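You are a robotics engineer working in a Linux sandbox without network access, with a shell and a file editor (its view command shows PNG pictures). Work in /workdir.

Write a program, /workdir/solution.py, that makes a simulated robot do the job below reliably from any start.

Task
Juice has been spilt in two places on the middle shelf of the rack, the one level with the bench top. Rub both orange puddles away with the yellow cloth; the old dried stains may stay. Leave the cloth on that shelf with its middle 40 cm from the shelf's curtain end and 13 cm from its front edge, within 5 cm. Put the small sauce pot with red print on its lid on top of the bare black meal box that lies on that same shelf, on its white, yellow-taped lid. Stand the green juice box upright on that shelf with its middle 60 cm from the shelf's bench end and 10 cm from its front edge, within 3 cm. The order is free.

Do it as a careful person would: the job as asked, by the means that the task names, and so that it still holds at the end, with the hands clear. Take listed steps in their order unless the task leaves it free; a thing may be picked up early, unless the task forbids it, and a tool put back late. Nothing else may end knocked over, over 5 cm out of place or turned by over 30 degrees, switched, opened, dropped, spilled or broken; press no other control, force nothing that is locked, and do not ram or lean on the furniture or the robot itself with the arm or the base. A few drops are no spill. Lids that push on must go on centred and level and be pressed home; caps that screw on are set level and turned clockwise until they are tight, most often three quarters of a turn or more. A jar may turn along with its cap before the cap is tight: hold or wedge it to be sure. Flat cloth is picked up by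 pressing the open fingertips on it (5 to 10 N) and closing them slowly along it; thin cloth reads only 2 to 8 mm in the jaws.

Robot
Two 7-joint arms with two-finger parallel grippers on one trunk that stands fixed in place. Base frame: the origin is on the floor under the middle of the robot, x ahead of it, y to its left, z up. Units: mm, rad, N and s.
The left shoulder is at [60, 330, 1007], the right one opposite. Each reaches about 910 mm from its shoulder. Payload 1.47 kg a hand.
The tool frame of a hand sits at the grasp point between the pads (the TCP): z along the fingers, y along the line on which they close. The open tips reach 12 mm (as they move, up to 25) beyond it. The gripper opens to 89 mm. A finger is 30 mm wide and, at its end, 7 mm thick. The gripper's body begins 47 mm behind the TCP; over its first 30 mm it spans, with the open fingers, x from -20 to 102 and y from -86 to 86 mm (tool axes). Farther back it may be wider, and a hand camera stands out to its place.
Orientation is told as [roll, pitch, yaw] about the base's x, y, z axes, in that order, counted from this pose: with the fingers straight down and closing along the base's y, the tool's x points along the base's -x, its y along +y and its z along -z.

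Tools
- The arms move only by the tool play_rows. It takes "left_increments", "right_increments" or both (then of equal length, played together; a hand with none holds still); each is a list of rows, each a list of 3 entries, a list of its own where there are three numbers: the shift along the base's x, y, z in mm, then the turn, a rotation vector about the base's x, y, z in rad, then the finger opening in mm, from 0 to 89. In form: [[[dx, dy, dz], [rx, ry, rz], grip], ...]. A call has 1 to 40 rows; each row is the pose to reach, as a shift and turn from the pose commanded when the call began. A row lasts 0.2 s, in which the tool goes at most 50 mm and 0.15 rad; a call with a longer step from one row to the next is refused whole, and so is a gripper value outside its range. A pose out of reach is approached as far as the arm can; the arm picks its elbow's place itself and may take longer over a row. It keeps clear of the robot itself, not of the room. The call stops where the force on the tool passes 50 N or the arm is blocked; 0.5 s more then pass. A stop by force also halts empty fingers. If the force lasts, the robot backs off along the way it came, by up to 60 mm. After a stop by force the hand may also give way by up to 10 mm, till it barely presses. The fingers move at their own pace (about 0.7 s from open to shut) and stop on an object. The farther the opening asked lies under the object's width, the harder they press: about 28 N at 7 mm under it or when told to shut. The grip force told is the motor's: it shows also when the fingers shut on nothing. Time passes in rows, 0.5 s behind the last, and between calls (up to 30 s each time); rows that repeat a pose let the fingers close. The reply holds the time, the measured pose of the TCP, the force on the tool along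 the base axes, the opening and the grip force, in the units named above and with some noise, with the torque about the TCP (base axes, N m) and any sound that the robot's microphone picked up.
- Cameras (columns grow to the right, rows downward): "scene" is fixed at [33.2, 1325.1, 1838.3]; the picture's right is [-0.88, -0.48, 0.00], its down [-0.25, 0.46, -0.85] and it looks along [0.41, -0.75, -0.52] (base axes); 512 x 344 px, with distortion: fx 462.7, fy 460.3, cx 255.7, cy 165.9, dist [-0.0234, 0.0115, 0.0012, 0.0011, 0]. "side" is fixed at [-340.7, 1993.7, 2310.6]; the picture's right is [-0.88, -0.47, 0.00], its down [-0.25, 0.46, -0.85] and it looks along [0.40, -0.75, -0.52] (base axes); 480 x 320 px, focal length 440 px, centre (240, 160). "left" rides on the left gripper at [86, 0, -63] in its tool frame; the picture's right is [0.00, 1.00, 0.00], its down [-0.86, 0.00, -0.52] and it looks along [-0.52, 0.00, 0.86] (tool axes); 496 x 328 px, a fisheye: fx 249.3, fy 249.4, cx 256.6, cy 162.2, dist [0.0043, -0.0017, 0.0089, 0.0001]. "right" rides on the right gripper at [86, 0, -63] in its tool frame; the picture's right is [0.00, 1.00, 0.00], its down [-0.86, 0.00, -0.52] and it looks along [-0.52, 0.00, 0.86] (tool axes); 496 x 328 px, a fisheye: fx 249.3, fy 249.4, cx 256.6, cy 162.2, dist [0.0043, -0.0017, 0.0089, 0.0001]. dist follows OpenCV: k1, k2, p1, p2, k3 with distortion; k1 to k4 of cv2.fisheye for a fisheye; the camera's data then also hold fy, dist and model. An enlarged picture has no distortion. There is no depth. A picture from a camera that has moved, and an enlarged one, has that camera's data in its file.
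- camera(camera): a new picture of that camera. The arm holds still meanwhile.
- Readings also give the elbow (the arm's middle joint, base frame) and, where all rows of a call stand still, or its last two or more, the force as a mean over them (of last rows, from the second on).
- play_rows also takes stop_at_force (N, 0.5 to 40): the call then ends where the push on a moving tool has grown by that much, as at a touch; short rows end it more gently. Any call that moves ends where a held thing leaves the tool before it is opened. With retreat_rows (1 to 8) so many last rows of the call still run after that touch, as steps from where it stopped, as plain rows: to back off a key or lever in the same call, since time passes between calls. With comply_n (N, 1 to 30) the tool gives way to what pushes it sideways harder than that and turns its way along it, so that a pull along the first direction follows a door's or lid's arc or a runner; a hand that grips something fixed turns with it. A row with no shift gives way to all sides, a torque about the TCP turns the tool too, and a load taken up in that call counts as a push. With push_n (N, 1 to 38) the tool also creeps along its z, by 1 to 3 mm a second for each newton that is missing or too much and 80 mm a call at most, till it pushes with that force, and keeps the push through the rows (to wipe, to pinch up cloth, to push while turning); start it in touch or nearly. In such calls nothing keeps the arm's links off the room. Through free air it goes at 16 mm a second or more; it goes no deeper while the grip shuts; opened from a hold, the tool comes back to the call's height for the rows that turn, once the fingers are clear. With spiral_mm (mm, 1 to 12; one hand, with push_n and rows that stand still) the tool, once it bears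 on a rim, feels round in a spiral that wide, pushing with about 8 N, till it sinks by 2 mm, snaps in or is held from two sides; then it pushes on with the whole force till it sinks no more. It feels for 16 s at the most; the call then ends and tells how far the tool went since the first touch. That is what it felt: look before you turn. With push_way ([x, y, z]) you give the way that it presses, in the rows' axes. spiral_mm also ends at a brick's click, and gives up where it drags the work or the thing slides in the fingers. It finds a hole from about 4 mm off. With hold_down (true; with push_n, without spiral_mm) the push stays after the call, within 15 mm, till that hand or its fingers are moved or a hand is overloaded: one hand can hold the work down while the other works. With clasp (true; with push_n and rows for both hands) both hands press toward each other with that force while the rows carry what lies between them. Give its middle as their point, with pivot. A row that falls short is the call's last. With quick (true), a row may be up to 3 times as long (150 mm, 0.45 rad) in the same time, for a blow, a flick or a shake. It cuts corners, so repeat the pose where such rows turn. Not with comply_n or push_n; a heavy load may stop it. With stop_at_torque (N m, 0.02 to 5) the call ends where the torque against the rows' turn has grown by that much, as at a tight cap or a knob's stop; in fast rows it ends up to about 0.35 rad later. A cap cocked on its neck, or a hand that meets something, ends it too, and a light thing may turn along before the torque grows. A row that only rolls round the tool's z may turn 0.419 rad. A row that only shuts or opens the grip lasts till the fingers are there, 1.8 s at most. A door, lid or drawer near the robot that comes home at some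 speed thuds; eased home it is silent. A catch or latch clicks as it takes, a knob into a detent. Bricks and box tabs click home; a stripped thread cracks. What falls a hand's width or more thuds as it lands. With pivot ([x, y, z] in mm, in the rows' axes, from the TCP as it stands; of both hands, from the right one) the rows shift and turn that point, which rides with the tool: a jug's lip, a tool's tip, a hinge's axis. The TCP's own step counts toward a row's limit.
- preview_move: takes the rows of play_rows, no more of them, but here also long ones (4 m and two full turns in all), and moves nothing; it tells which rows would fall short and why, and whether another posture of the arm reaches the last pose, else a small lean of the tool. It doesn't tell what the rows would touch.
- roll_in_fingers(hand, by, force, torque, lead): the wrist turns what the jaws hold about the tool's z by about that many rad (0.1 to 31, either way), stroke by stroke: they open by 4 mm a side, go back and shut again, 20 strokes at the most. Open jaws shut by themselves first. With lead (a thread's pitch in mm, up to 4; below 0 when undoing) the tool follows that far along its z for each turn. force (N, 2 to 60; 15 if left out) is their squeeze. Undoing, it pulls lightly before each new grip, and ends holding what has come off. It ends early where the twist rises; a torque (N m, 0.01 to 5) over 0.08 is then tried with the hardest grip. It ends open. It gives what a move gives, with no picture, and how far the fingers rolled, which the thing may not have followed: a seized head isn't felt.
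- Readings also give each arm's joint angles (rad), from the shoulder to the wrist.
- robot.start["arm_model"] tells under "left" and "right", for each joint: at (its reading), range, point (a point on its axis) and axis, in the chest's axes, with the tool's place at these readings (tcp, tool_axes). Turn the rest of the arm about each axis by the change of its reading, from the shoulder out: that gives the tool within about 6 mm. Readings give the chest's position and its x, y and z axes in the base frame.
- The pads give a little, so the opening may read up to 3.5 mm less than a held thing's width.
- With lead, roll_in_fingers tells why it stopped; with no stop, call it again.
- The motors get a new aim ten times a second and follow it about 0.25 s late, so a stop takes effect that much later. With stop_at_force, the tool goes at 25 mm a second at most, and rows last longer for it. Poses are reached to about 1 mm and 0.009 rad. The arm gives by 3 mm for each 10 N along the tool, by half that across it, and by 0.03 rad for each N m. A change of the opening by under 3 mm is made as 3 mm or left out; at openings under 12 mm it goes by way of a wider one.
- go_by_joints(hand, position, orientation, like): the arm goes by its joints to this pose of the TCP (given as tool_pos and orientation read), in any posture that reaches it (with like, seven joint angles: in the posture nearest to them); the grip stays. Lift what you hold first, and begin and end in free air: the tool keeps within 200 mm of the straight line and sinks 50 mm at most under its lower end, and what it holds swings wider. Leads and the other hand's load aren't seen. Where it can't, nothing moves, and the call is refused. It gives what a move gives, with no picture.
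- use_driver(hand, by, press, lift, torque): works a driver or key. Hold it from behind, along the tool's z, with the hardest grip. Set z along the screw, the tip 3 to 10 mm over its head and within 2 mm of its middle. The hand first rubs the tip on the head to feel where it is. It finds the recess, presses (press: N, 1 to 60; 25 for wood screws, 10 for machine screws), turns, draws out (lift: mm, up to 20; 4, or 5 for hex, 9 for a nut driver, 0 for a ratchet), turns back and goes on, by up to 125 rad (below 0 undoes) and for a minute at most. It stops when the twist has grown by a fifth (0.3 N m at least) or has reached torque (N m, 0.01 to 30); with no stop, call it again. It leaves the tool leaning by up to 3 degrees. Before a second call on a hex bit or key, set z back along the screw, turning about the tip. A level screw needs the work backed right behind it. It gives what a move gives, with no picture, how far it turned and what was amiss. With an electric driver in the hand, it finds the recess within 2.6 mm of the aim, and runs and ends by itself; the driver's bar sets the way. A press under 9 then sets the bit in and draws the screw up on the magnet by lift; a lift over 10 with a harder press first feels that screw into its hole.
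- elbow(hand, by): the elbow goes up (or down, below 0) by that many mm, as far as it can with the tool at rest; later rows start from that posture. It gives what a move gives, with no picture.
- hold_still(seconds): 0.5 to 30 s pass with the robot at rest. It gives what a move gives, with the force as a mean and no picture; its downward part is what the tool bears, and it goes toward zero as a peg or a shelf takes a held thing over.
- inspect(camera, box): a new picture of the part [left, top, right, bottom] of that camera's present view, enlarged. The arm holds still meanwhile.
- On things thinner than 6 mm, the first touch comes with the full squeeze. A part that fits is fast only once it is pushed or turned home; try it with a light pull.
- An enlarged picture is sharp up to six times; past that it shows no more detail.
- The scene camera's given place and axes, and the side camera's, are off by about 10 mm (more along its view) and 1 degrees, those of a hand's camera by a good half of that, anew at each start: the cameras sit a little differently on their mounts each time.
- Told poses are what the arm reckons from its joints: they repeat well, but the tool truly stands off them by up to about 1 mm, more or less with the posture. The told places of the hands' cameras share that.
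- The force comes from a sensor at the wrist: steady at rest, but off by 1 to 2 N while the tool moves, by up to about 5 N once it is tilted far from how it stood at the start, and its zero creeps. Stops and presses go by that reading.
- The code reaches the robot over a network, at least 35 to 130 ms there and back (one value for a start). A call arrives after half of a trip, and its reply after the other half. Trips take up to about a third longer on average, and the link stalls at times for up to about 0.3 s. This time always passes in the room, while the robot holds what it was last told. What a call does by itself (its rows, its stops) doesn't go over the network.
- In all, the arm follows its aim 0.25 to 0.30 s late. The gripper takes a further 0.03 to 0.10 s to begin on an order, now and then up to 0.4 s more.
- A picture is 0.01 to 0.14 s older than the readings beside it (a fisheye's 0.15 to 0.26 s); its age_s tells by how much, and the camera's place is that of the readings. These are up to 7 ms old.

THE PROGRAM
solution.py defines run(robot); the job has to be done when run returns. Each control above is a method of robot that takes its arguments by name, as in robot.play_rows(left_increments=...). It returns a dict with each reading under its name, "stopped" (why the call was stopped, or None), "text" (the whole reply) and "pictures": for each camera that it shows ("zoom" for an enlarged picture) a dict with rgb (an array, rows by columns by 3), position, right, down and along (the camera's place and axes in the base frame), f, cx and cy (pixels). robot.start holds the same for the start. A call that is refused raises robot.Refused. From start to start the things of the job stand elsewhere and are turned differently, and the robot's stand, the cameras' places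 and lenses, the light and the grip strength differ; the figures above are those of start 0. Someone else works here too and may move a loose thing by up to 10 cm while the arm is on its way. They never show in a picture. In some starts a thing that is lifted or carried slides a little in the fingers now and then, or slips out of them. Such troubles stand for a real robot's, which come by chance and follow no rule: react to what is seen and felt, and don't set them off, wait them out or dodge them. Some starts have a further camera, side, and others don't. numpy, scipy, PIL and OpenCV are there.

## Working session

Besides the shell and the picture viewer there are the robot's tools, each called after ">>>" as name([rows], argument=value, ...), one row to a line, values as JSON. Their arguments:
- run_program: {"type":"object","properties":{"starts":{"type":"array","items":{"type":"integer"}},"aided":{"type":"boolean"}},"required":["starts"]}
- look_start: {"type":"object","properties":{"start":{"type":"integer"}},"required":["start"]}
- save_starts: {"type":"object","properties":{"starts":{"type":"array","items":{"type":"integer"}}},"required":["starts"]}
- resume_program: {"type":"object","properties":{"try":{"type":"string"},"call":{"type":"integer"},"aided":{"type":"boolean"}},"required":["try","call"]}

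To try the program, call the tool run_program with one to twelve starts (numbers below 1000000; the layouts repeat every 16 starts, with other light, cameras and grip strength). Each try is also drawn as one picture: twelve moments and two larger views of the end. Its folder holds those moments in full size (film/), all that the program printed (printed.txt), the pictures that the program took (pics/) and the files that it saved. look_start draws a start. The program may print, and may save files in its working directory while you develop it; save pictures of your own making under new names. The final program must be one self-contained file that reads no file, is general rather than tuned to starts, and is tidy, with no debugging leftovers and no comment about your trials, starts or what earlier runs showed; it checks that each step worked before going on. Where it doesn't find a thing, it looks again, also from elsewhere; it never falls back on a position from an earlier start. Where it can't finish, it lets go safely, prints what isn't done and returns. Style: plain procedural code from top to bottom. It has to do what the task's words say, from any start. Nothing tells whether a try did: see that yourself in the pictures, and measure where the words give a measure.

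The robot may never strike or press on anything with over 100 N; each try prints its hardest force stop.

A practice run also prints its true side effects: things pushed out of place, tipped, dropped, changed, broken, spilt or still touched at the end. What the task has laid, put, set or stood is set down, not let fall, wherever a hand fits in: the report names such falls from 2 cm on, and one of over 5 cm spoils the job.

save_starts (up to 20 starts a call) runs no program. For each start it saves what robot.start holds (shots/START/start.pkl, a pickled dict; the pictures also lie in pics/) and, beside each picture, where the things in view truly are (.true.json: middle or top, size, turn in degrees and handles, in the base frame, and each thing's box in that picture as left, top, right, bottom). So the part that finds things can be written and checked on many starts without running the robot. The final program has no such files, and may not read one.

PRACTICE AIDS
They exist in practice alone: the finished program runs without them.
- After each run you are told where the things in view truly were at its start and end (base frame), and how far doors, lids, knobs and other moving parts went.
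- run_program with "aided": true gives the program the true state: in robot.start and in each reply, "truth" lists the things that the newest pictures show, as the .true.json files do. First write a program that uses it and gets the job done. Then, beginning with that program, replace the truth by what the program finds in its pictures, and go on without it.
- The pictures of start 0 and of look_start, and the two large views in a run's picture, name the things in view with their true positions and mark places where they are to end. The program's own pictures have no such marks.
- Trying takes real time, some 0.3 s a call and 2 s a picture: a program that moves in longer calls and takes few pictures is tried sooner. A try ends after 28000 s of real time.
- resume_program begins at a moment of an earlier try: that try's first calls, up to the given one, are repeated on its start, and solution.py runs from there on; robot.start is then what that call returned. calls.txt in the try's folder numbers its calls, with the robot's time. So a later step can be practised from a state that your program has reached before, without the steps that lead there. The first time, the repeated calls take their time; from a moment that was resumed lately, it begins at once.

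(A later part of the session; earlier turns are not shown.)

>>> run_program(starts=[49,50,51,55,56,60,61,62,63,64], aided=true)

```text
start 49: the program ran to its end; ended at 450 s after 237 calls; force stops 0; side effects: juice tipped; meal was pushed out of place; juice was dropped, not set down; juice box was let fall 6 cm into its place; picture: runs/011_start49/film.png
truly, at the start (base frame, mm): cleaning cloth middle [670.0, 349.0, 921.0], its own corners [[591.0, 417.0, 912.0], [588.0, 403.0, 918.0], [580.0, 404.0, 923.0], [600.0, 417.0, 930.0]], 29% lying open; middle rack shelf top [759.0, 150.0, 909.0], turned -90.0 degrees; chilli sauce pot middle [845.0, -121.0, 925.0], turned 62.0 degrees; taped box of rice middle [670.0, -268.0, 934.0], turned -34.0 degrees; juice box middle [750.0, 10.0, 968.0], turned -90.0 degrees; order slip middle [579.0, 328.0, 1456.0], its own corners [[550.0, 336.0, 1334.0], [550.0, 274.0, 1339.0], [626.0, 314.0, 1577.0], [625.0, 373.0, 1572.0]], 37% lying open; order slip middle [599.0, 44.0, 1479.0], its own corners [[554.0, 89.0, 1351.0], [546.0, 27.0, 1358.0], [641.0, 6.0, 1605.0], [648.0, 62.0, 1593.0]], 44% lying open; bag of order one middle [645.0, -58.0, 1481.0]; bag of order two middle [635.0, 252.0, 1474.0]; lid middle [750.0, 10.0, 1025.0], turned -90.0 degrees
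truly, at the end (base frame, mm): cleaning cloth middle [670.0, 349.0, 921.0], its own corners [[591.0, 417.0, 912.0], [588.0, 403.0, 918.0], [580.0, 404.0, 923.0], [600.0, 417.0, 930.0]], 29% lying open; middle rack shelf top [759.0, 150.0, 909.0], turned -90.0 degrees; chilli sauce pot middle [688.0, -316.0, 976.0], turned 94.0 degrees; taped box of rice middle [685.0, -317.0, 934.0], turned -16.0 degrees; juice box middle [686.0, -223.0, 927.0], turned -105.0 degrees; order slip middle [579.0, 328.0, 1456.0], its own corners [[550.0, 336.0, 1334.0], [550.0, 274.0, 1339.0], [626.0, 314.0, 1577.0], [625.0, 373.0, 1572.0]], 37% lying open; bag of order two middle [635.0, 252.0, 1474.0]
truly, parts that move: spray bottle trigger turns from 0 (shut) to 20 (open) degrees: -0 at the start, -0 to -0 on the way, -0 at the end
Not done: standing the juice box on its place

start 50: the program ran to its end; ended at 133 s after 64 calls; force stops 0; side effects: none; picture: runs/011_start50/film.png
truly, at the start (base frame, mm): cleaning cloth middle [620.0, 399.0, 921.0], its own corners [[541.0, 467.0, 912.0], [538.0, 453.0, 918.0], [531.0, 454.0, 923.0], [550.0, 467.0, 930.0]], 29% lying open; middle rack shelf top [709.0, 200.0, 909.0], turned -90.0 degrees; chilli sauce pot middle [652.0, -298.0, 925.0], turned -146.0 degrees; taped box of rice middle [614.0, -155.0, 934.0], turned -177.0 degrees; juice box middle [700.0, 60.0, 968.0], turned -90.0 degrees; bag of order one middle [595.0, -8.0, 1481.0]; order slip middle [529.0, 378.0, 1456.0], its own corners [[500.0, 386.0, 1334.0], [500.0, 324.0, 1339.0], [576.0, 364.0, 1577.0], [575.0, 423.0, 1572.0]], 37% lying open; order slip middle [549.0, 94.0, 1479.0], its own corners [[504.0, 139.0, 1351.0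], [496.0, 77.0, 1358.0], [591.0, 56.0, 1605.0], [598.0, 112.0, 1593.0]], 44% lying open; bag of order two middle [585.0, 302.0, 1474.0]; lid middle [700.0, 60.0, 1025.0], turned -90.0 degrees
truly, at the end (base frame, mm): cleaning cloth middle [620.0, 399.0, 921.0], its own corners [[541.0, 467.0, 912.0], [538.0, 453.0, 918.0], [531.0, 454.0, 923.0], [550.0, 467.0, 930.0]], 29% lying open; middle rack shelf top [709.0, 200.0, 909.0], turned -90.0 degrees; chilli sauce pot middle [613.0, -155.0, 976.0], turned -104.0 degrees; taped box of rice middle [614.0, -155.0, 934.0], turned -177.0 degrees; juice box middle [601.0, 199.0, 968.0], turned -72.0 degrees; lid middle [601.0, 199.0, 1025.0], turned -72.0 degrees; order slip middle [529.0, 378.0, 1456.0], its own corners [[500.0, 386.0, 1334.0], [500.0, 324.0, 1339.0], [576.0, 364.0, 1577.0], [575.0, 423.0, 1572.0]], 37% lying open; bag of order two middle [585.0, 302.0, 1474.0]; order label middle [763.0, -302.0, 1106.0], its own corners [[740.0, -264.0, 1069.0], [757.0, -340.0, 1069.0], [781.0, -340.0, 1144.0], [778.0, -262.0, 1144.0]], 59% lying open; bag of order three middle [574.0, 609.0, 1476.0]

start 51: the program ran to its end; ended at 122 s after 51 calls; force stops 0; side effects: none; picture: runs/011_start51/film.png
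truly, at the start (base frame, mm): cleaning cloth middle [620.0, 399.0, 921.0], its own corners [[541.0, 467.0, 912.0], [538.0, 453.0, 918.0], [531.0, 454.0, 923.0], [550.0, 467.0, 930.0]], 29% lying open; middle rack shelf top [709.0, 200.0, 909.0], turned -90.0 degrees; chilli sauce pot middle [787.0, -34.0, 925.0], turned 146.0 degrees; taped box of rice middle [572.0, -177.0, 934.0], turned 49.0 degrees; juice box middle [700.0, 60.0, 968.0], turned -90.0 degrees; order slip middle [529.0, 378.0, 1456.0], its own corners [[500.0, 386.0, 1334.0], [500.0, 324.0, 1339.0], [576.0, 364.0, 1577.0], [575.0, 423.0, 1572.0]], 37% lying open; bag of order two middle [585.0, 302.0, 1474.0]; order slip middle [549.0, 94.0, 1479.0], its own corners [[504.0, 139.0, 1351.0], [496.0, 77.0, 1358.0], [591.0, 56.0, 1605.0], [598.0, 112.0, 1593.0]], 44% lying open; bag of order one middle [595.0, -8.0, 1481.0]; lid middle [700.0, 60.0, 1025.0], turned -90.0 degrees
truly, at the end (base frame, mm): cleaning cloth middle [620.0, 399.0, 921.0], its own corners [[541.0, 467.0, 912.0], [538.0, 453.0, 918.0], [531.0, 454.0, 923.0], [550.0, 467.0, 930.0]], 29% lying open; middle rack shelf top [709.0, 200.0, 909.0], turned -90.0 degrees; chilli sauce pot middle [574.0, -178.0, 976.0], turned 106.0 degrees; taped box of rice middle [572.0, -177.0, 934.0], turned 49.0 degrees; juice box middle [599.0, 199.0, 968.0], turned -73.0 degrees; lid middle [599.0, 199.0, 1025.0], turned -73.0 degrees; order slip middle [529.0, 378.0, 1456.0], its own corners [[500.0, 386.0, 1334.0], [500.0, 324.0, 1339.0], [576.0, 364.0, 1577.0], [575.0, 423.0, 1572.0]], 37% lying open; bag of order two middle [585.0, 302.0, 1474.0]; order label middle [763.0, -302.0, 1106.0], its own corners [[740.0, -264.0, 1069.0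], [757.0, -340.0, 1069.0], [781.0, -340.0, 1144.0], [778.0, -262.0, 1144.0]], 59% lying open; bag of order three middle [574.0, 609.0, 1476.0]

start 55: the program ran to its end; ended at 117 s after 53 calls; force stops 0; side effects: none; picture: runs/011_start55/film.png
truly, at the start (base frame, mm): cleaning cloth middle [720.0, 500.0, 921.0], its own corners [[641.0, 567.0, 912.0], [638.0, 553.0, 918.0], [630.0, 554.0, 923.0], [650.0, 568.0, 930.0]], 29% lying open; middle rack shelf top [809.0, 300.0, 909.0], turned -90.0 degrees; chilli sauce pot middle [704.0, -129.0, 925.0], turned -12.0 degrees; taped box of rice middle [680.0, 40.0, 934.0], turned -90.0 degrees; juice box middle [800.0, 160.0, 968.0], turned -90.0 degrees
truly, at the end (base frame, mm): cleaning cloth middle [720.0, 500.0, 921.0], its own corners [[641.0, 567.0, 912.0], [638.0, 553.0, 918.0], [630.0, 554.0, 923.0], [650.0, 568.0, 930.0]], 29% lying open; middle rack shelf top [809.0, 300.0, 909.0], turned -90.0 degrees; chilli sauce pot middle [683.0, 39.0, 976.0], turned -11.0 degrees; taped box of rice middle [680.0, 40.0, 934.0], turned -90.0 degrees; juice box middle [700.0, 298.0, 968.0], turned -92.0 degrees; lid middle [700.0, 298.0, 1025.0], turned -92.0 degrees; order slip middle [629.0, 479.0, 1456.0], its own corners [[600.0, 486.0, 1334.0], [600.0, 424.0, 1339.0], [676.0, 464.0, 1577.0], [675.0, 523.0, 1572.0]], 37% lying open

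start 56: the program ran to its end; ended at 431 s after 216 calls; force stops 0; side effects: juice tipped; meal was pushed out of place; picture: runs/011_start56/film.png
truly, at the start (base frame, mm): cleaning cloth middle [620.0, 299.0, 921.0], its own corners [[541.0, 367.0, 912.0], [538.0, 353.0, 918.0], [530.0, 354.0, 923.0], [550.0, 367.0, 930.0]], 29% lying open; middle rack shelf top [709.0, 100.0, 909.0], turned -90.0 degrees; chilli sauce pot middle [735.0, -202.0, 925.0], turned -4.0 degrees; taped box of rice middle [585.0, -225.0, 934.0], turned 177.0 degrees; juice box middle [700.0, -40.0, 968.0], turned -90.0 degrees; order slip middle [529.0, 278.0, 1456.0], its own corners [[500.0, 286.0, 1334.0], [500.0, 224.0, 1339.0], [576.0, 264.0, 1577.0], [575.0, 323.0, 1572.0]], 37% lying open; order slip middle [549.0, -6.0, 1479.0], its own corners [[504.0, 39.0, 1351.0], [496.0, -23.0, 1358.0], [591.0, -44.0, 1605.0], [598.0, 12.0, 1593.0]], 44% lying open; bag of order two middle [585.0, 202.0, 1474.0]; bag of order one middle [595.0, -108.0, 1481.0]; lid middle [700.0, -40.0, 1025.0], turned -90.0 degrees
truly, at the end (base frame, mm): cleaning cloth middle [620.0, 299.0, 921.0], its own corners [[541.0, 367.0, 912.0], [538.0, 353.0, 918.0], [530.0, 354.0, 923.0], [550.0, 367.0, 930.0]], 29% lying open; middle rack shelf top [709.0, 100.0, 909.0], turned -90.0 degrees; chilli sauce pot middle [601.0, -308.0, 976.0], turned 64.0 degrees; taped box of rice middle [590.0, -294.0, 934.0], turned -169.0 degrees; juice box middle [587.0, -155.0, 932.0], turned 100.0 degrees; order slip middle [529.0, 278.0, 1456.0], its own corners [[500.0, 286.0, 1334.0], [500.0, 224.0, 1339.0], [576.0, 264.0, 1577.0], [575.0, 323.0, 1572.0]], 37% lying open; order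 slip middle [520.0, 612.0, 1421.0], its own corners [[497.0, 649.0, 1272.0], [496.0, 590.0, 1259.0], [566.0, 580.0, 1578.0], [567.0, 646.0, 1577.0]], 27% lying open; bag of order three middle [574.0, 509.0, 1476.0]; lid middle [574.0, -99.0, 932.0], turned 100.0 degrees; bag of order two middle [585.0, 202.0, 1474.0]; order label middle [763.0, -402.0, 1106.0], its own corners [[740.0, -364.0, 1069.0], [757.0, -440.0, 1069.0], [781.0, -440.0, 1144.0], [778.0, -362.0, 1144.0]], 59% lying open
truly, parts that move: spray bottle trigger turns from 0 (shut) to 20 (open) degrees: -0 at the start, -0 to -0 on the way, -0 at the end
Not done: standing the juice box on its place

start 60: the program ran to its end; ended at 101 s after 50 calls; force stops 0; side effects: none; picture: runs/011_start60/film.png
truly, at the start (base frame, mm): cleaning cloth middle [720.0, 399.0, 921.0], its own corners [[641.0, 467.0, 912.0], [638.0, 453.0, 918.0], [631.0, 454.0, 923.0], [650.0, 467.0, 930.0]], 29% lying open; middle rack shelf top [809.0, 200.0, 909.0], turned -90.0 degrees; chilli sauce pot middle [639.0, -231.0, 925.0], turned -81.0 degrees; taped box of rice middle [667.0, -57.0, 934.0], turned -175.0 degrees; juice box middle [800.0, 60.0, 968.0], turned -90.0 degrees; bag of order one middle [695.0, -8.0, 1481.0]; order slip middle [649.0, 94.0, 1479.0], its own corners [[604.0, 139.0, 1351.0], [596.0, 77.0, 1358.0], [691.0, 56.0, 1605.0], [698.0, 112.0, 1593.0]], 44% lying open
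truly, at the end (base frame, mm): cleaning cloth middle [720.0, 399.0, 921.0], its own corners [[641.0, 467.0, 912.0], [638.0, 453.0, 918.0], [631.0, 454.0, 923.0], [650.0, 467.0, 930.0]], 29% lying open; middle rack shelf top [809.0, 200.0, 909.0], turned -90.0 degrees; chilli sauce pot middle [666.0, -63.0, 976.0], turned -68.0 degrees; taped box of rice middle [667.0, -57.0, 934.0], turned -175.0 degrees; juice box middle [698.0, 199.0, 968.0], turned -76.0 degrees; lid middle [698.0, 199.0, 1025.0], turned -76.0 degrees; order slip middle [629.0, 378.0, 1456.0], its own corners [[600.0, 386.0, 1334.0], [600.0, 324.0, 1339.0], [676.0, 364.0, 1577.0], [675.0, 423.0, 1572.0]], 37% lying open

start 61: the program ran to its end; ended at 456 s after 219 calls; force stops 0; side effects: juice tipped; picture: runs/011_start61/film.png
truly, at the start (base frame, mm): cleaning cloth middle [620.0, 600.0, 921.0], its own corners [[541.0, 667.0, 912.0], [538.0, 653.0, 918.0], [530.0, 654.0, 923.0], [550.0, 668.0, 930.0]], 29% lying open; middle rack shelf top [709.0, 400.0, 909.0], turned -90.0 degrees; chilli sauce pot middle [546.0, 271.0, 925.0], turned 34.0 degrees; taped box of rice middle [615.0, 1.0, 934.0], turned 179.0 degrees; juice box middle [700.0, 260.0, 968.0], turned -90.0 degrees; order slip middle [529.0, 579.0, 1456.0], its own corners [[500.0, 586.0, 1334.0], [500.0, 524.0, 1339.0], [576.0, 564.0, 1577.0], [575.0, 623.0, 1572.0]], 37% lying open; bag of order two middle [585.0, 502.0, 1474.0]; order slip middle [549.0, 294.0, 1479.0], its own corners [[504.0, 339.0, 1351.0], [496.0, 277.0, 1358.0], [591.0, 256.0, 1605.0], [598.0, 312.0, 1593.0]], 44% lying open; lid middle [700.0, 260.0, 1025.0], turned -90.0 degrees; order label middle [763.0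, -101.0, 1106.0], its own corners [[741.0, -64.0, 1069.0], [757.0, -140.0, 1069.0], [781.0, -140.0, 1144.0], [778.0, -62.0, 1144.0]], 59% lying open; bag of order one middle [595.0, 193.0, 1481.0]; bag of order seven middle [792.0, -60.0, 1052.0]
truly, at the end (base frame, mm): cleaning cloth middle [620.0, 600.0, 921.0], its own corners [[541.0, 667.0, 912.0], [538.0, 653.0, 918.0], [530.0, 654.0, 923.0], [550.0, 668.0, 930.0]], 29% lying open; middle rack shelf top [709.0, 400.0, 909.0], turned -90.0 degrees; chilli sauce pot middle [616.0, 1.0, 976.0], turned 24.0 degrees; taped box of rice middle [615.0, 1.0, 934.0], turned 179.0 degrees; juice box middle [638.0, 403.0, 927.0], turned -90.0 degrees; order slip middle [549.0, 294.0, 1479.0], its own corners [[504.0, 339.0, 1351.0], [496.0, 277.0, 1358.0], [591.0, 256.0, 1605.0], [598.0, 312.0, 1593.0]], 44% lying open; bag of order two middle [585.0, 502.0, 1474.0]; order slip middle [529.0, 579.0, 1456.0], its own corners [[500.0, 586.0, 1334.0], [500.0, 524.0, 1339.0], [576.0, 564.0, 1577.0], [575.0, 623.0, 1572.0]], 37% lying open; lid middle [695.0, 403.0, 927.0], turned -90.0 degrees; bag of order one middle [595.0, 193.0, 1481.0]
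truly, parts that move: spray bottle trigger turns from 0 (shut) to 20 (open) degrees: -0 at the start, -0 to -0 on the way, -0 at the end
Not done: standing the juice box on its place

start 62: the program ran to its end; ended at 457 s after 227 calls; force stops 0; side effects: juice tipped; picture: runs/011_start62/film.png
truly, at the start (base frame, mm): cleaning cloth middle [720.0, 399.0, 921.0], its own corners [[641.0, 467.0, 912.0], [638.0, 453.0, 918.0], [631.0, 454.0, 923.0], [650.0, 467.0, 930.0]], 29% lying open; middle rack shelf top [809.0, 200.0, 909.0], turned -90.0 degrees; chilli sauce pot middle [670.0, 113.0, 925.0], turned 30.0 degrees; taped box of rice middle [679.0, -220.0, 934.0], turned -172.0 degrees; juice box middle [800.0, 60.0, 968.0], turned -90.0 degrees
truly, at the end (base frame, mm): cleaning cloth middle [720.0, 399.0, 921.0], its own corners [[641.0, 467.0, 912.0], [638.0, 453.0, 918.0], [631.0, 454.0, 923.0], [650.0, 467.0, 930.0]], 29% lying open; middle rack shelf top [809.0, 200.0, 909.0], turned -90.0 degrees; chilli sauce pot middle [687.0, -307.0, 932.0], turned 13.0 degrees; taped box of rice middle [688.0, -233.0, 934.0], turned -168.0 degrees; juice box middle [787.0, -369.0, 927.0], turned 104.0 degrees; order slip middle [629.0, 378.0, 1456.0], its own corners [[600.0, 386.0, 1334.0], [600.0, 324.0, 1339.0], [676.0, 364.0, 1577.0], [675.0, 423.0, 1572.0]], 37% lying open
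truly, parts that move: spray bottle trigger turns from 0 (shut) to 20 (open) degrees: -0 at the start, -0 to -0 on the way, -0 at the end
Not done: the pot on the meal box
Not done: standing the juice box on its place

start 63: the program ran to its end; ended at 119 s after 51 calls; force stops 0; side effects: none; picture: runs/011_start63/film.png
truly, at the start (base frame, mm): cleaning cloth middle [720.0, 499.0, 921.0], its own corners [[641.0, 567.0, 912.0], [638.0, 553.0, 918.0], [631.0, 554.0, 923.0], [650.0, 567.0, 930.0]], 29% lying open; middle rack shelf top [809.0, 300.0, 909.0], turned -90.0 degrees; chilli sauce pot middle [655.0, -137.0, 925.0], turned -175.0 degrees; taped box of rice middle [721.0, 5.0, 934.0], turned 154.0 degrees; juice box middle [800.0, 160.0, 968.0], turned -90.0 degrees; order slip middle [629.0, 478.0, 1456.0], its own corners [[600.0, 486.0, 1334.0], [600.0, 424.0, 1339.0], [676.0, 464.0, 1577.0], [675.0, 523.0, 1572.0]], 37% lying open; bag of order two middle [685.0, 402.0, 1474.0]
truly, at the end (base frame, mm): cleaning cloth middle [720.0, 499.0, 921.0], its own corners [[641.0, 567.0, 912.0], [638.0, 553.0, 918.0], [631.0, 554.0, 923.0], [650.0, 567.0, 930.0]], 29% lying open; middle rack shelf top [809.0, 300.0, 909.0], turned -90.0 degrees; chilli sauce pot middle [724.0, 6.0, 976.0], turned -168.0 degrees; taped box of rice middle [721.0, 5.0, 934.0], turned 154.0 degrees; juice box middle [700.0, 300.0, 968.0], turned -92.0 degrees; lid middle [700.0, 300.0, 1025.0], turned -92.0 degrees; order slip middle [629.0, 478.0, 1456.0], its own corners [[600.0, 486.0, 1334.0], [600.0, 424.0, 1339.0], [676.0, 464.0, 1577.0], [675.0, 523.0, 1572.0]], 37% lying open

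start 64: the program ran to its end; ended at 98 s after 49 calls; force stops 0; side effects: none; picture: runs/011_start64/film.png
truly, at the start (base frame, mm): cleaning cloth middle [670.0, 449.0, 921.0], its own corners [[591.0, 517.0, 912.0], [588.0, 503.0, 918.0], [581.0, 504.0, 923.0], [600.0, 517.0, 930.0]], 29% lying open; middle rack shelf top [759.0, 250.0, 909.0], turned -90.0 degrees; chilli sauce pot middle [683.0, -247.0, 925.0], turned 129.0 degrees; taped box of rice middle [630.0, -10.0, 934.0], turned -90.0 degrees; juice box middle [750.0, 110.0, 968.0], turned -90.0 degrees; order slip middle [579.0, 428.0, 1456.0], its own corners [[550.0, 436.0, 1334.0], [550.0, 374.0, 1339.0], [626.0, 414.0, 1577.0], [625.0, 473.0, 1572.0]], 37% lying open; bag of order one middle [645.0, 42.0, 1481.0]; order slip middle [599.0, 144.0, 1479.0], its own corners [[554.0, 189.0, 1351.0], [546.0, 127.0, 1358.0], [641.0, 106.0, 1605.0], [648.0, 162.0, 1593.0]], 44% lying open; bag of order two middle [635.0, 352.0, 1474.0]; lid middle [750.0, 110.0, 1025.0], turned -90.0 degrees
truly, at the end (base frame, mm): cleaning cloth middle [670.0, 449.0, 921.0], its own corners [[591.0, 517.0, 912.0], [588.0, 503.0, 918.0], [581.0, 504.0, 923.0], [600.0, 517.0, 930.0]], 29% lying open; middle rack shelf top [759.0, 250.0, 909.0], turned -90.0 degrees; chilli sauce pot middle [630.0, -10.0, 976.0], turned 144.0 degrees; taped box of rice middle [630.0, -10.0, 934.0], turned -90.0 degrees; juice box middle [650.0, 248.0, 968.0], turned -87.0 degrees; lid middle [650.0, 248.0, 1025.0], turned -87.0 degrees; order slip middle [579.0, 428.0, 1456.0], its own corners [[550.0, 436.0, 1334.0], [550.0, 374.0, 1339.0], [626.0, 414.0, 1577.0], [625.0, 473.0, 1572.0]], 37%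 lying open; bag of order two middle [635.0, 352.0, 1474.0]
truly, parts that move: spray bottle trigger turns from 0 (shut) to 20 (open) degrees: -0 at the start, -0 to -0 on the way, -0 at the end
```

```bash
cd /workdir && ls && ls runs | tail -30 && python3 tools/brief.py 011 2>&1 | cut -c1-220 | head -150
```

```text
bak
build.sh
pics
runs
shots
solution.py
src
start0
tools
v
007_start20
007_start21
007_start22
007_start23
007_start24
007_start25
007_start26
007_start27
007_start28
007_start29
007_start30
007_start31
008_start32
009_start32
010_start36
010_start37
010_start38
010_start41
010_start42
010_start43
011_start49
011_start50
011_start51
011_start55
011_start56
011_start60
011_start61
011_start62
011_start63
011_start64
011_start49 L1 |pot#10 |juice#14 |pot#21 STOP[stopped in row 32 (left hand): the held thing left the tool; the commanded pose is now the] SET_DOWN-FAIL |pot#24 |juice#31 |juice#59 END t=449.6 real=1343 looks=87 Not done:
011_start50 L2 |pot#10 |juice#14 END t=132.9 real=454 looks=21 
011_start51 L3 |pot#4 |juice#8 END t=121.9 real=418 looks=15 
011_start55 L7 |pot#4 |juice#8 END t=116.9 real=356 looks=15 
011_start56 L8 |pot#4 cost0.61 |juice#8 |pot#15 PICK_UP-FAIL SET_DOWN-FAIL |pot#22 cost0.74 PICK_UP-FAIL NOOPT |juice#23 |juice#51 END t=431.1 real=1356 looks=79 Not done: standing the juice box on its place
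011_start60 L12 |pot#4 |juice#8 END t=100.9 real=313 looks=15 
011_start61 L13 |pot#10 PICK_UP-FAIL PICK_UP-FAIL |juice#16 |pot#23 PICK_UP-FAIL PICK_UP-FAIL STOP[stopped in row 2 (left hand): the held thing left the tool; the commanded pose is now the ] SET_DOWN-FAIL |juice#36 |juic
011_start62 L14 |pot#4 |juice#8 |pot#15 SET_DOWN-FAIL |pot#18 NOOPT |juice#18 cost1.10 PICK_UP-FAIL cost1.08 PICK_UP-FAIL cost1.01 PICK_UP-FAIL |pot#55 NOOPT |juice#55 END t=457.4 real=1440 looks=83 Not done: the pot on 
Not done: standing the juice box on its place
011_start63 L15 |pot#4 |juice#8 END t=118.8 real=388 looks=15 
011_start64 L0 |pot#4 |juice#8 END t=98.3 real=334 looks=15 
```

```bash
cd /workdir && wc -l src/* && cat src/p0_head* src/p2_arm* src/p3_solids*
```

```text
  110 src/p0_head.py
  100 src/p1_rack.py
   85 src/p2_arm.py
   86 src/p3_solids.py
  168 src/p4_things.py
   97 src/p5_notice.py
  132 src/p6_plan.py
  120 src/p7_move.py
  360 src/p8_jobs.py
 1258 total
"""Wipe two puddles off a rack shelf, put a sauce pot on a meal box and stand a juice box on its mark.

The rack is found first. From then on everything is reckoned in the shelf frame (mm):
x runs from the front edge to the back, y from the bench end to the curtain end, z up from the shelf.
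"""
import cv2
import numpy as np
from scipy import ndimage
from scipy.spatial.transform import Rotation

HANDS = ("left", "right")
UP = np.array([0.0, 0.0, 1.0])

# The rack.
SHELF_DEPTH, SHELF_LENGTH, SHELF_HEIGHT = 420.0, 1200.0, 909.0
LIP, POST, INSET, HEADROOM, LOWER_SHELF = 35.0, 40.0, 1.5, 400.0, -433.0

# Where the juice box and the cloth are to end.
JUICE_GOAL, CLOTH_GOAL = np.array([100.0, 600.0, 0.0]), np.array([130.0, SHELF_LENGTH - 400.0, 0.0])

# What the program knows: the shelf frame, the cameras' mounts, the things, and what the robot is doing.
state = {}


# ---------------------------------------------------------------- geometry

def rotation(vector):
    """The rotation matrix of a rotation vector."""
    return cv2.Rodrigues(np.asarray(vector, float))[0]


def rotation_vector(matrix):
    return Rotation.from_matrix(matrix).as_rotvec()


def about_z(angle):
    return rotation([0.0, 0.0, angle])


def grid(*axes):
    """All combinations of the axes' values, one to a row."""
    return np.stack(np.meshgrid(*axes, indexing="ij"), -1).reshape(-1, len(axes)).astype(float)


def unit(vectors):
    return vectors / (np.linalg.norm(vectors, axis=-1, keepdims=True) + 1e-9)


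# ---------------------------------------------------------------- cameras

def make_view(picture, mount, origin, turn):
    """A picture's camera, corrected by its mount's error, in the frame with that origin and turn."""
    axes = np.array([picture["right"], picture["down"], picture["along"]], float)
    position = np.asarray(picture["position"], float) + mount[:3] @ axes
    return {"rgb": picture["rgb"], "position": (position - origin) @ turn, "axes": rotation(mount[3:]) @ axes @ turn,
            "focal": np.array([picture["f"], picture.get("fy", picture["f"])]),
            "centre": np.array([picture["cx"], picture["cy"]]),
            "fisheye": picture["dist"] if picture.get("model") == "fisheye" else None}


def fisheye_stretch(view, angle):
    k, square = view["fisheye"], angle * angle
    return 1 + square * (k[0] + square * (k[1] + square * (k[2] + square * k[3])))


def project(view, points):
    """The pixels at which points show."""
    local = (points - view["position"]) @ view["axes"].T
    if view["fisheye"] is None:
        scale = 1 / np.maximum(local[..., 2], 1e-3)
    else:
        radius = np.hypot(local[..., 0], local[..., 1]) + 1e-9
        angle = np.arctan2(radius, local[..., 2])
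        scale = angle * fisheye_stretch(view, angle) / radius
    return view["centre"] + view["focal"] * local[..., :2] * scale[..., None]


def rays(view, pixels):
    """The directions in which pixels look."""
    flat = (pixels - view["centre"]) / view["focal"]
    radius = np.linalg.norm(flat, axis=-1, keepdims=True) + 1e-9
    angle = np.arctan(radius)
    if view["fisheye"] is not None:
        for _ in range(8):
            angle = radius / fisheye_stretch(view, angle)
    return np.concatenate([flat / radius * np.sin(angle), np.cos(angle)], -1) @ view["axes"]


def on_level(view, pixels, height):
    """Where the pixels' rays meet the level plane at that height."""
    ray = rays(view, np.asarray(pixels, float))
    return view["position"] + ray * (height - view["position"][2]) / np.minimum(ray[..., 2:], -1e-3)


def sample(image, pixels):
    """The image's values at the pixels, zero outside."""
    flat = np.clip(pixels.reshape(-1, 2), -1e4, 1e4).astype(np.float32)
    padded = np.resize(flat, (len(flat) // 1024 + 1, 1024, 2))
    values = cv2.remap(image, padded, None, cv2.INTER_LINEAR)
    return values.reshape(-1, *image.shape[2:])[:len(flat)].reshape(pixels.shape[:-1] + image.shape[2:])


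def lens_mask(view):
    """True where the picture shows the room, and not the fisheye's dark corners."""
    height, width = view["rgb"].shape[:2]
    columns, lines = np.meshgrid(np.arange(width), np.arange(height))
    inside = (columns > 1) & (lines > 1) & (columns < width - 2) & (lines < height - 2)
    if view["fisheye"] is not None:
        inside &= np.hypot(columns - view["centre"][0], lines - view["centre"][1]) < 1.05 * view["focal"][0]
    return inside


# ---------------------------------------------------------------- the arms' shape and kinematics

FINGERS_DOWN = np.diag([-1.0, 1.0, -1.0])


def tool_axes(yaw, pitch, roll=0.0, camera_ahead=True):
    """Fingers down, swung forward by pitch and sideways by roll, heading along yaw."""
    return (about_z(yaw) @ rotation([0, -pitch, 0]) @ rotation([roll, 0, 0])
            @ about_z(np.pi * camera_ahead) @ FINGERS_DOWN)


def tip_reach(opening):
    """How far the fingertips stand out beyond the TCP."""
    return np.sqrt(55.0 ** 2 - (opening / 2 - 9) ** 2) - 30


def hand_spheres(opening):
    """Spheres (x, y, z, radius in the tool frame) that cover the fingers, the gripper and its camera."""
    half, tip, shut = opening / 2, tip_reach(opening), 89 - opening
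    finger = np.vstack([grid([-12.5, 0, 12.5], [half + 3.5], tip - np.array([3.5, 15, 28, 40]), [3.5]),
                        grid([-7, 7], [half + 8], tip - np.array([17, 32, 46]), [7]),
                        np.linspace([0, half + 14, tip - 50, 10], [0, 78 - 0.3 * shut, -72 + 0.3 * shut, 9], 4),
                        [[0, 62 - 0.15 * shut, -85 + 0.1 * shut, 9]]])
    return np.vstack([finger, finger * [1, -1, 1, 1],
                      grid([-16, 16], [-45, -15, 15, 45], [-56], [8]), grid([0], [-29, 0, 29], [-74], [26]),
                      grid([0], [-22, 22], [-105], [32]), grid([0], [-13, 13], [-140], [38]),
                      grid([-48], [-20, 0, 20], [-98, -117], [13]), grid([0], [0], [-180, -220, -262], [44]),
                      [[55, 0, -120, 9], [72, 0, -108, 9], [95, 0, -87, 21]]])


def placed(spheres, poses):
    """The spheres as they stand at each of these poses, all in one list."""
    centres = np.vstack([position + spheres[:, :3] @ axes.T for position, axes in poses])
    return np.c_[centres, np.tile(spheres[:, 3], len(poses))]


def forward(hand, joints):
    """The TCP, the tool's axes, and a point and the axis of each joint."""
    model = state["model"][hand]
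    turn, shift = state["turn"].T, (state["chest"] - state["origin"]) @ state["turn"]
    points, axes = np.empty((7, 3)), np.empty((7, 3))
    for k, (point, axis, angle) in enumerate(zip(model["point"], model["axis"], joints - model["at"])):
        points[k], axes[k] = turn @ point + shift, turn @ axis
        turn = turn @ rotation(axis * angle)
        shift = points[k] - turn @ point
    return turn @ model["tcp"] + shift, turn @ model["tool_axes"].T, points, axes


def inverse(hand, joints, position, axes, rounds=8):
    """The joints at a pose, reached by the least motion as the arm does it; None if it is out of reach."""
    limits = state["model"][hand]["range"]
    for _ in range(rounds):
        tcp, tool, points, hinges = forward(hand, joints)
        error = np.append((position - tcp) / 300, cv2.Rodrigues(axes @ tool.T)[0])
        if np.abs(error).max() < 1e-3:
            return joints if np.all((joints > limits[:, 0] + 0.04) & (joints < limits[:, 1] - 0.04)) else None
        jacobian = np.vstack([np.cross(hinges, tcp - points).T / 300, hinges.T])
        step = jacobian.T @ np.linalg.solve(jacobian @ jacobian.T + 1e-4 * np.eye(6), error)
        joints = joints + step * min(1.0, 0.4 / np.abs(step).max())
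    return None


def link_spheres(hand, joints):
    """Spheres that cover the arm from the shoulder to the wrist."""
    _, _, points, hinges = forward(hand, joints)
    shoulder, elbow, wrist = points[0], points[3], points[4]
    forearm = hinges[4] * np.sign(hinges[4] @ (elbow - wrist))
    housing = wrist + 0.6 * (points[6] - wrist - (points[6] - wrist) @ hinges[6] * hinges[6])
    centres = np.vstack([np.linspace(shoulder, elbow, 4), wrist + np.outer([250, 185, 120, 60], forearm),
                         wrist + np.outer([-25, 25], hinges[5]), housing])
    return np.c_[centres, [70, 70, 70, 75, 65, 60, 58, 55, 50, 50, 54]]


def arm_spheres(hand, joints, opening):
    return np.vstack([link_spheres(hand, joints), placed(hand_spheres(opening), [forward(hand, joints)[:2]])])


def load_arm_model(start):
    state["chest"] = np.array(start["chest position"], float)
    state["model"] = {hand: {key: np.array(value, float) for key, value in start["arm_model"][hand].items()}
                      for hand in HANDS}
    for model in state["model"].values():
        model["axis"] = unit(model["axis"])


# ---------------------------------------------------------------- what stands in the way

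# For each thing: the size of the block that holds it, and the radius of that block's upright edges.
SHAPES = {"pot": ([54.0, 54.0, 32.0], 27.0), "meal box": ([171.0, 110.0, 50.0], 25.0),
          "juice": ([38.0, 48.0, 118.0], 3.0), "bag": ([139.0, 209.0, 312.0], 5.0)}


def block(low, high, caution):
    """A solid: middle, axes, half sizes, edge radius, and the distance over which it is to be feared."""
    low, high = np.array(low, float), np.array(high, float)
    return (low + high) / 2, np.eye(3), (high - low) / 2, 0.0, caution


POSTS = [block([x, y, -900], [x + POST, y + POST, 1000], 7.0)
         for x in (0, SHELF_DEPTH - POST) for y in (0, SHELF_LENGTH - POST)]
FURNITURE = {"shelf": block([0, 0, -LIP], [SHELF_DEPTH, SHELF_LENGTH, 0], 1.5),
             "upper shelf": block([0, 0, HEADROOM], [SHELF_DEPTH, SHELF_LENGTH, 900], 6.0),
             "slip": block([-10, SHELF_LENGTH - 130, HEADROOM - 70], [20, SHELF_LENGTH, 900], 6.0),
             "wall": block([SHELF_DEPTH + 10, -1000, -900], [1000, 2000, 900], 6.0),
             "bench": block([-280, -1000, -900], [1000, -10, 15], 7.0),
             "bench things": block([-30, -1000, 0], [1000, -30, 300], 7.0),
             "curtain": block([-120, SHELF_LENGTH + 5, -900], [1000, 2000, 900], 7.0),
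             **{f"post {k}": post for k, post in enumerate(POSTS)}}


def make_thing(name, position, axes, distance=np.inf):
    """A thing whose foot is at that position, as seen from that distance."""
    size, radius = SHAPES[name]
    return {"position": position, "axes": axes, "size": np.array(size), "radius": radius, "distance": distance}


def middle(thing):
    return thing["position"] + thing["axes"][:, 2] * thing["size"][2] / 2


def solid_of(thing):
    return middle(thing), thing["axes"], thing["size"] / 2, thing["radius"], thing.get("caution", 5.0)


def stacked(solids):
    return [np.array(column, float) for column in zip(*solids)]


def surroundings(hand, without=()):
    """All that this hand's arm has to keep clear of: the furniture, the things and the other arm at rest."""
    other = HANDS[hand == "left"]
    joints = state["rest"][other]
    arm = np.vstack([link_spheres(other, joints)[[3, 5, 7, 10]], np.append(forward(other, joints)[0] + 60 * UP, 100)])
    return stacked([solid for name, solid in FURNITURE.items() if name not in without]
                   + [solid_of(thing) for name, thing in state["things"].items() if name not in without]
                   + [(sphere[:3], np.eye(3), np.full(3, sphere[3]), sphere[3], 8.0) for sphere in arm])


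def gaps(spheres, solids):
    """The distance from each sphere to each solid, below zero where they overlap."""
    middles, axes, halves, radii, _ = solids
    local = spheres[..., :3] @ np.hstack(axes) - np.einsum("mi,mij->mj", middles, axes).ravel()
    x, y, z = (np.abs(local[..., k::3]) - halves[:, k] for k in range(3))
    x, y = x + radii, y + radii
    side = np.hypot(np.maximum(x, 0), np.maximum(y, 0)) + np.minimum(np.maximum(x, y), 0) - radii
    return np.hypot(np.maximum(side, 0), np.maximum(z, 0)) + np.minimum(np.maximum(side, z), 0) - spheres[..., 3:]


def risk(spheres, solids):
    """Near 0 with room all round, 1 or more where the spheres touch a solid."""
    nearest = gaps(spheres, solids).reshape(-1, len(solids[0])).min(0)
    return np.exp(np.minimum(-nearest / solids[4], 10)).sum()


def unblocked(eye, points, without):
    """Which points no thing hides from an eye."""
    clear = np.ones(points.shape[:-1], bool)
    for name, thing in state["things"].items():
        if name not in (without, "cloth"):
            way = (points - eye) @ thing["axes"] + 1e-6
            through, reach = (middle(thing) - eye) @ thing["axes"] / way, np.abs(thing["size"] / 2 / way)
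            enter, leave = (through - reach).max(-1), (through + reach).min(-1)
            clear &= (enter > leave) | (enter > 0.995) | (leave < 0)
    return clear


def in_sight(view, points, without):
    """How freely the camera sees each point past the robot and the other things, from 0 to 1."""
    return sample(view["free"], project(view, points)) * unblocked(view["position"], points, without)
```

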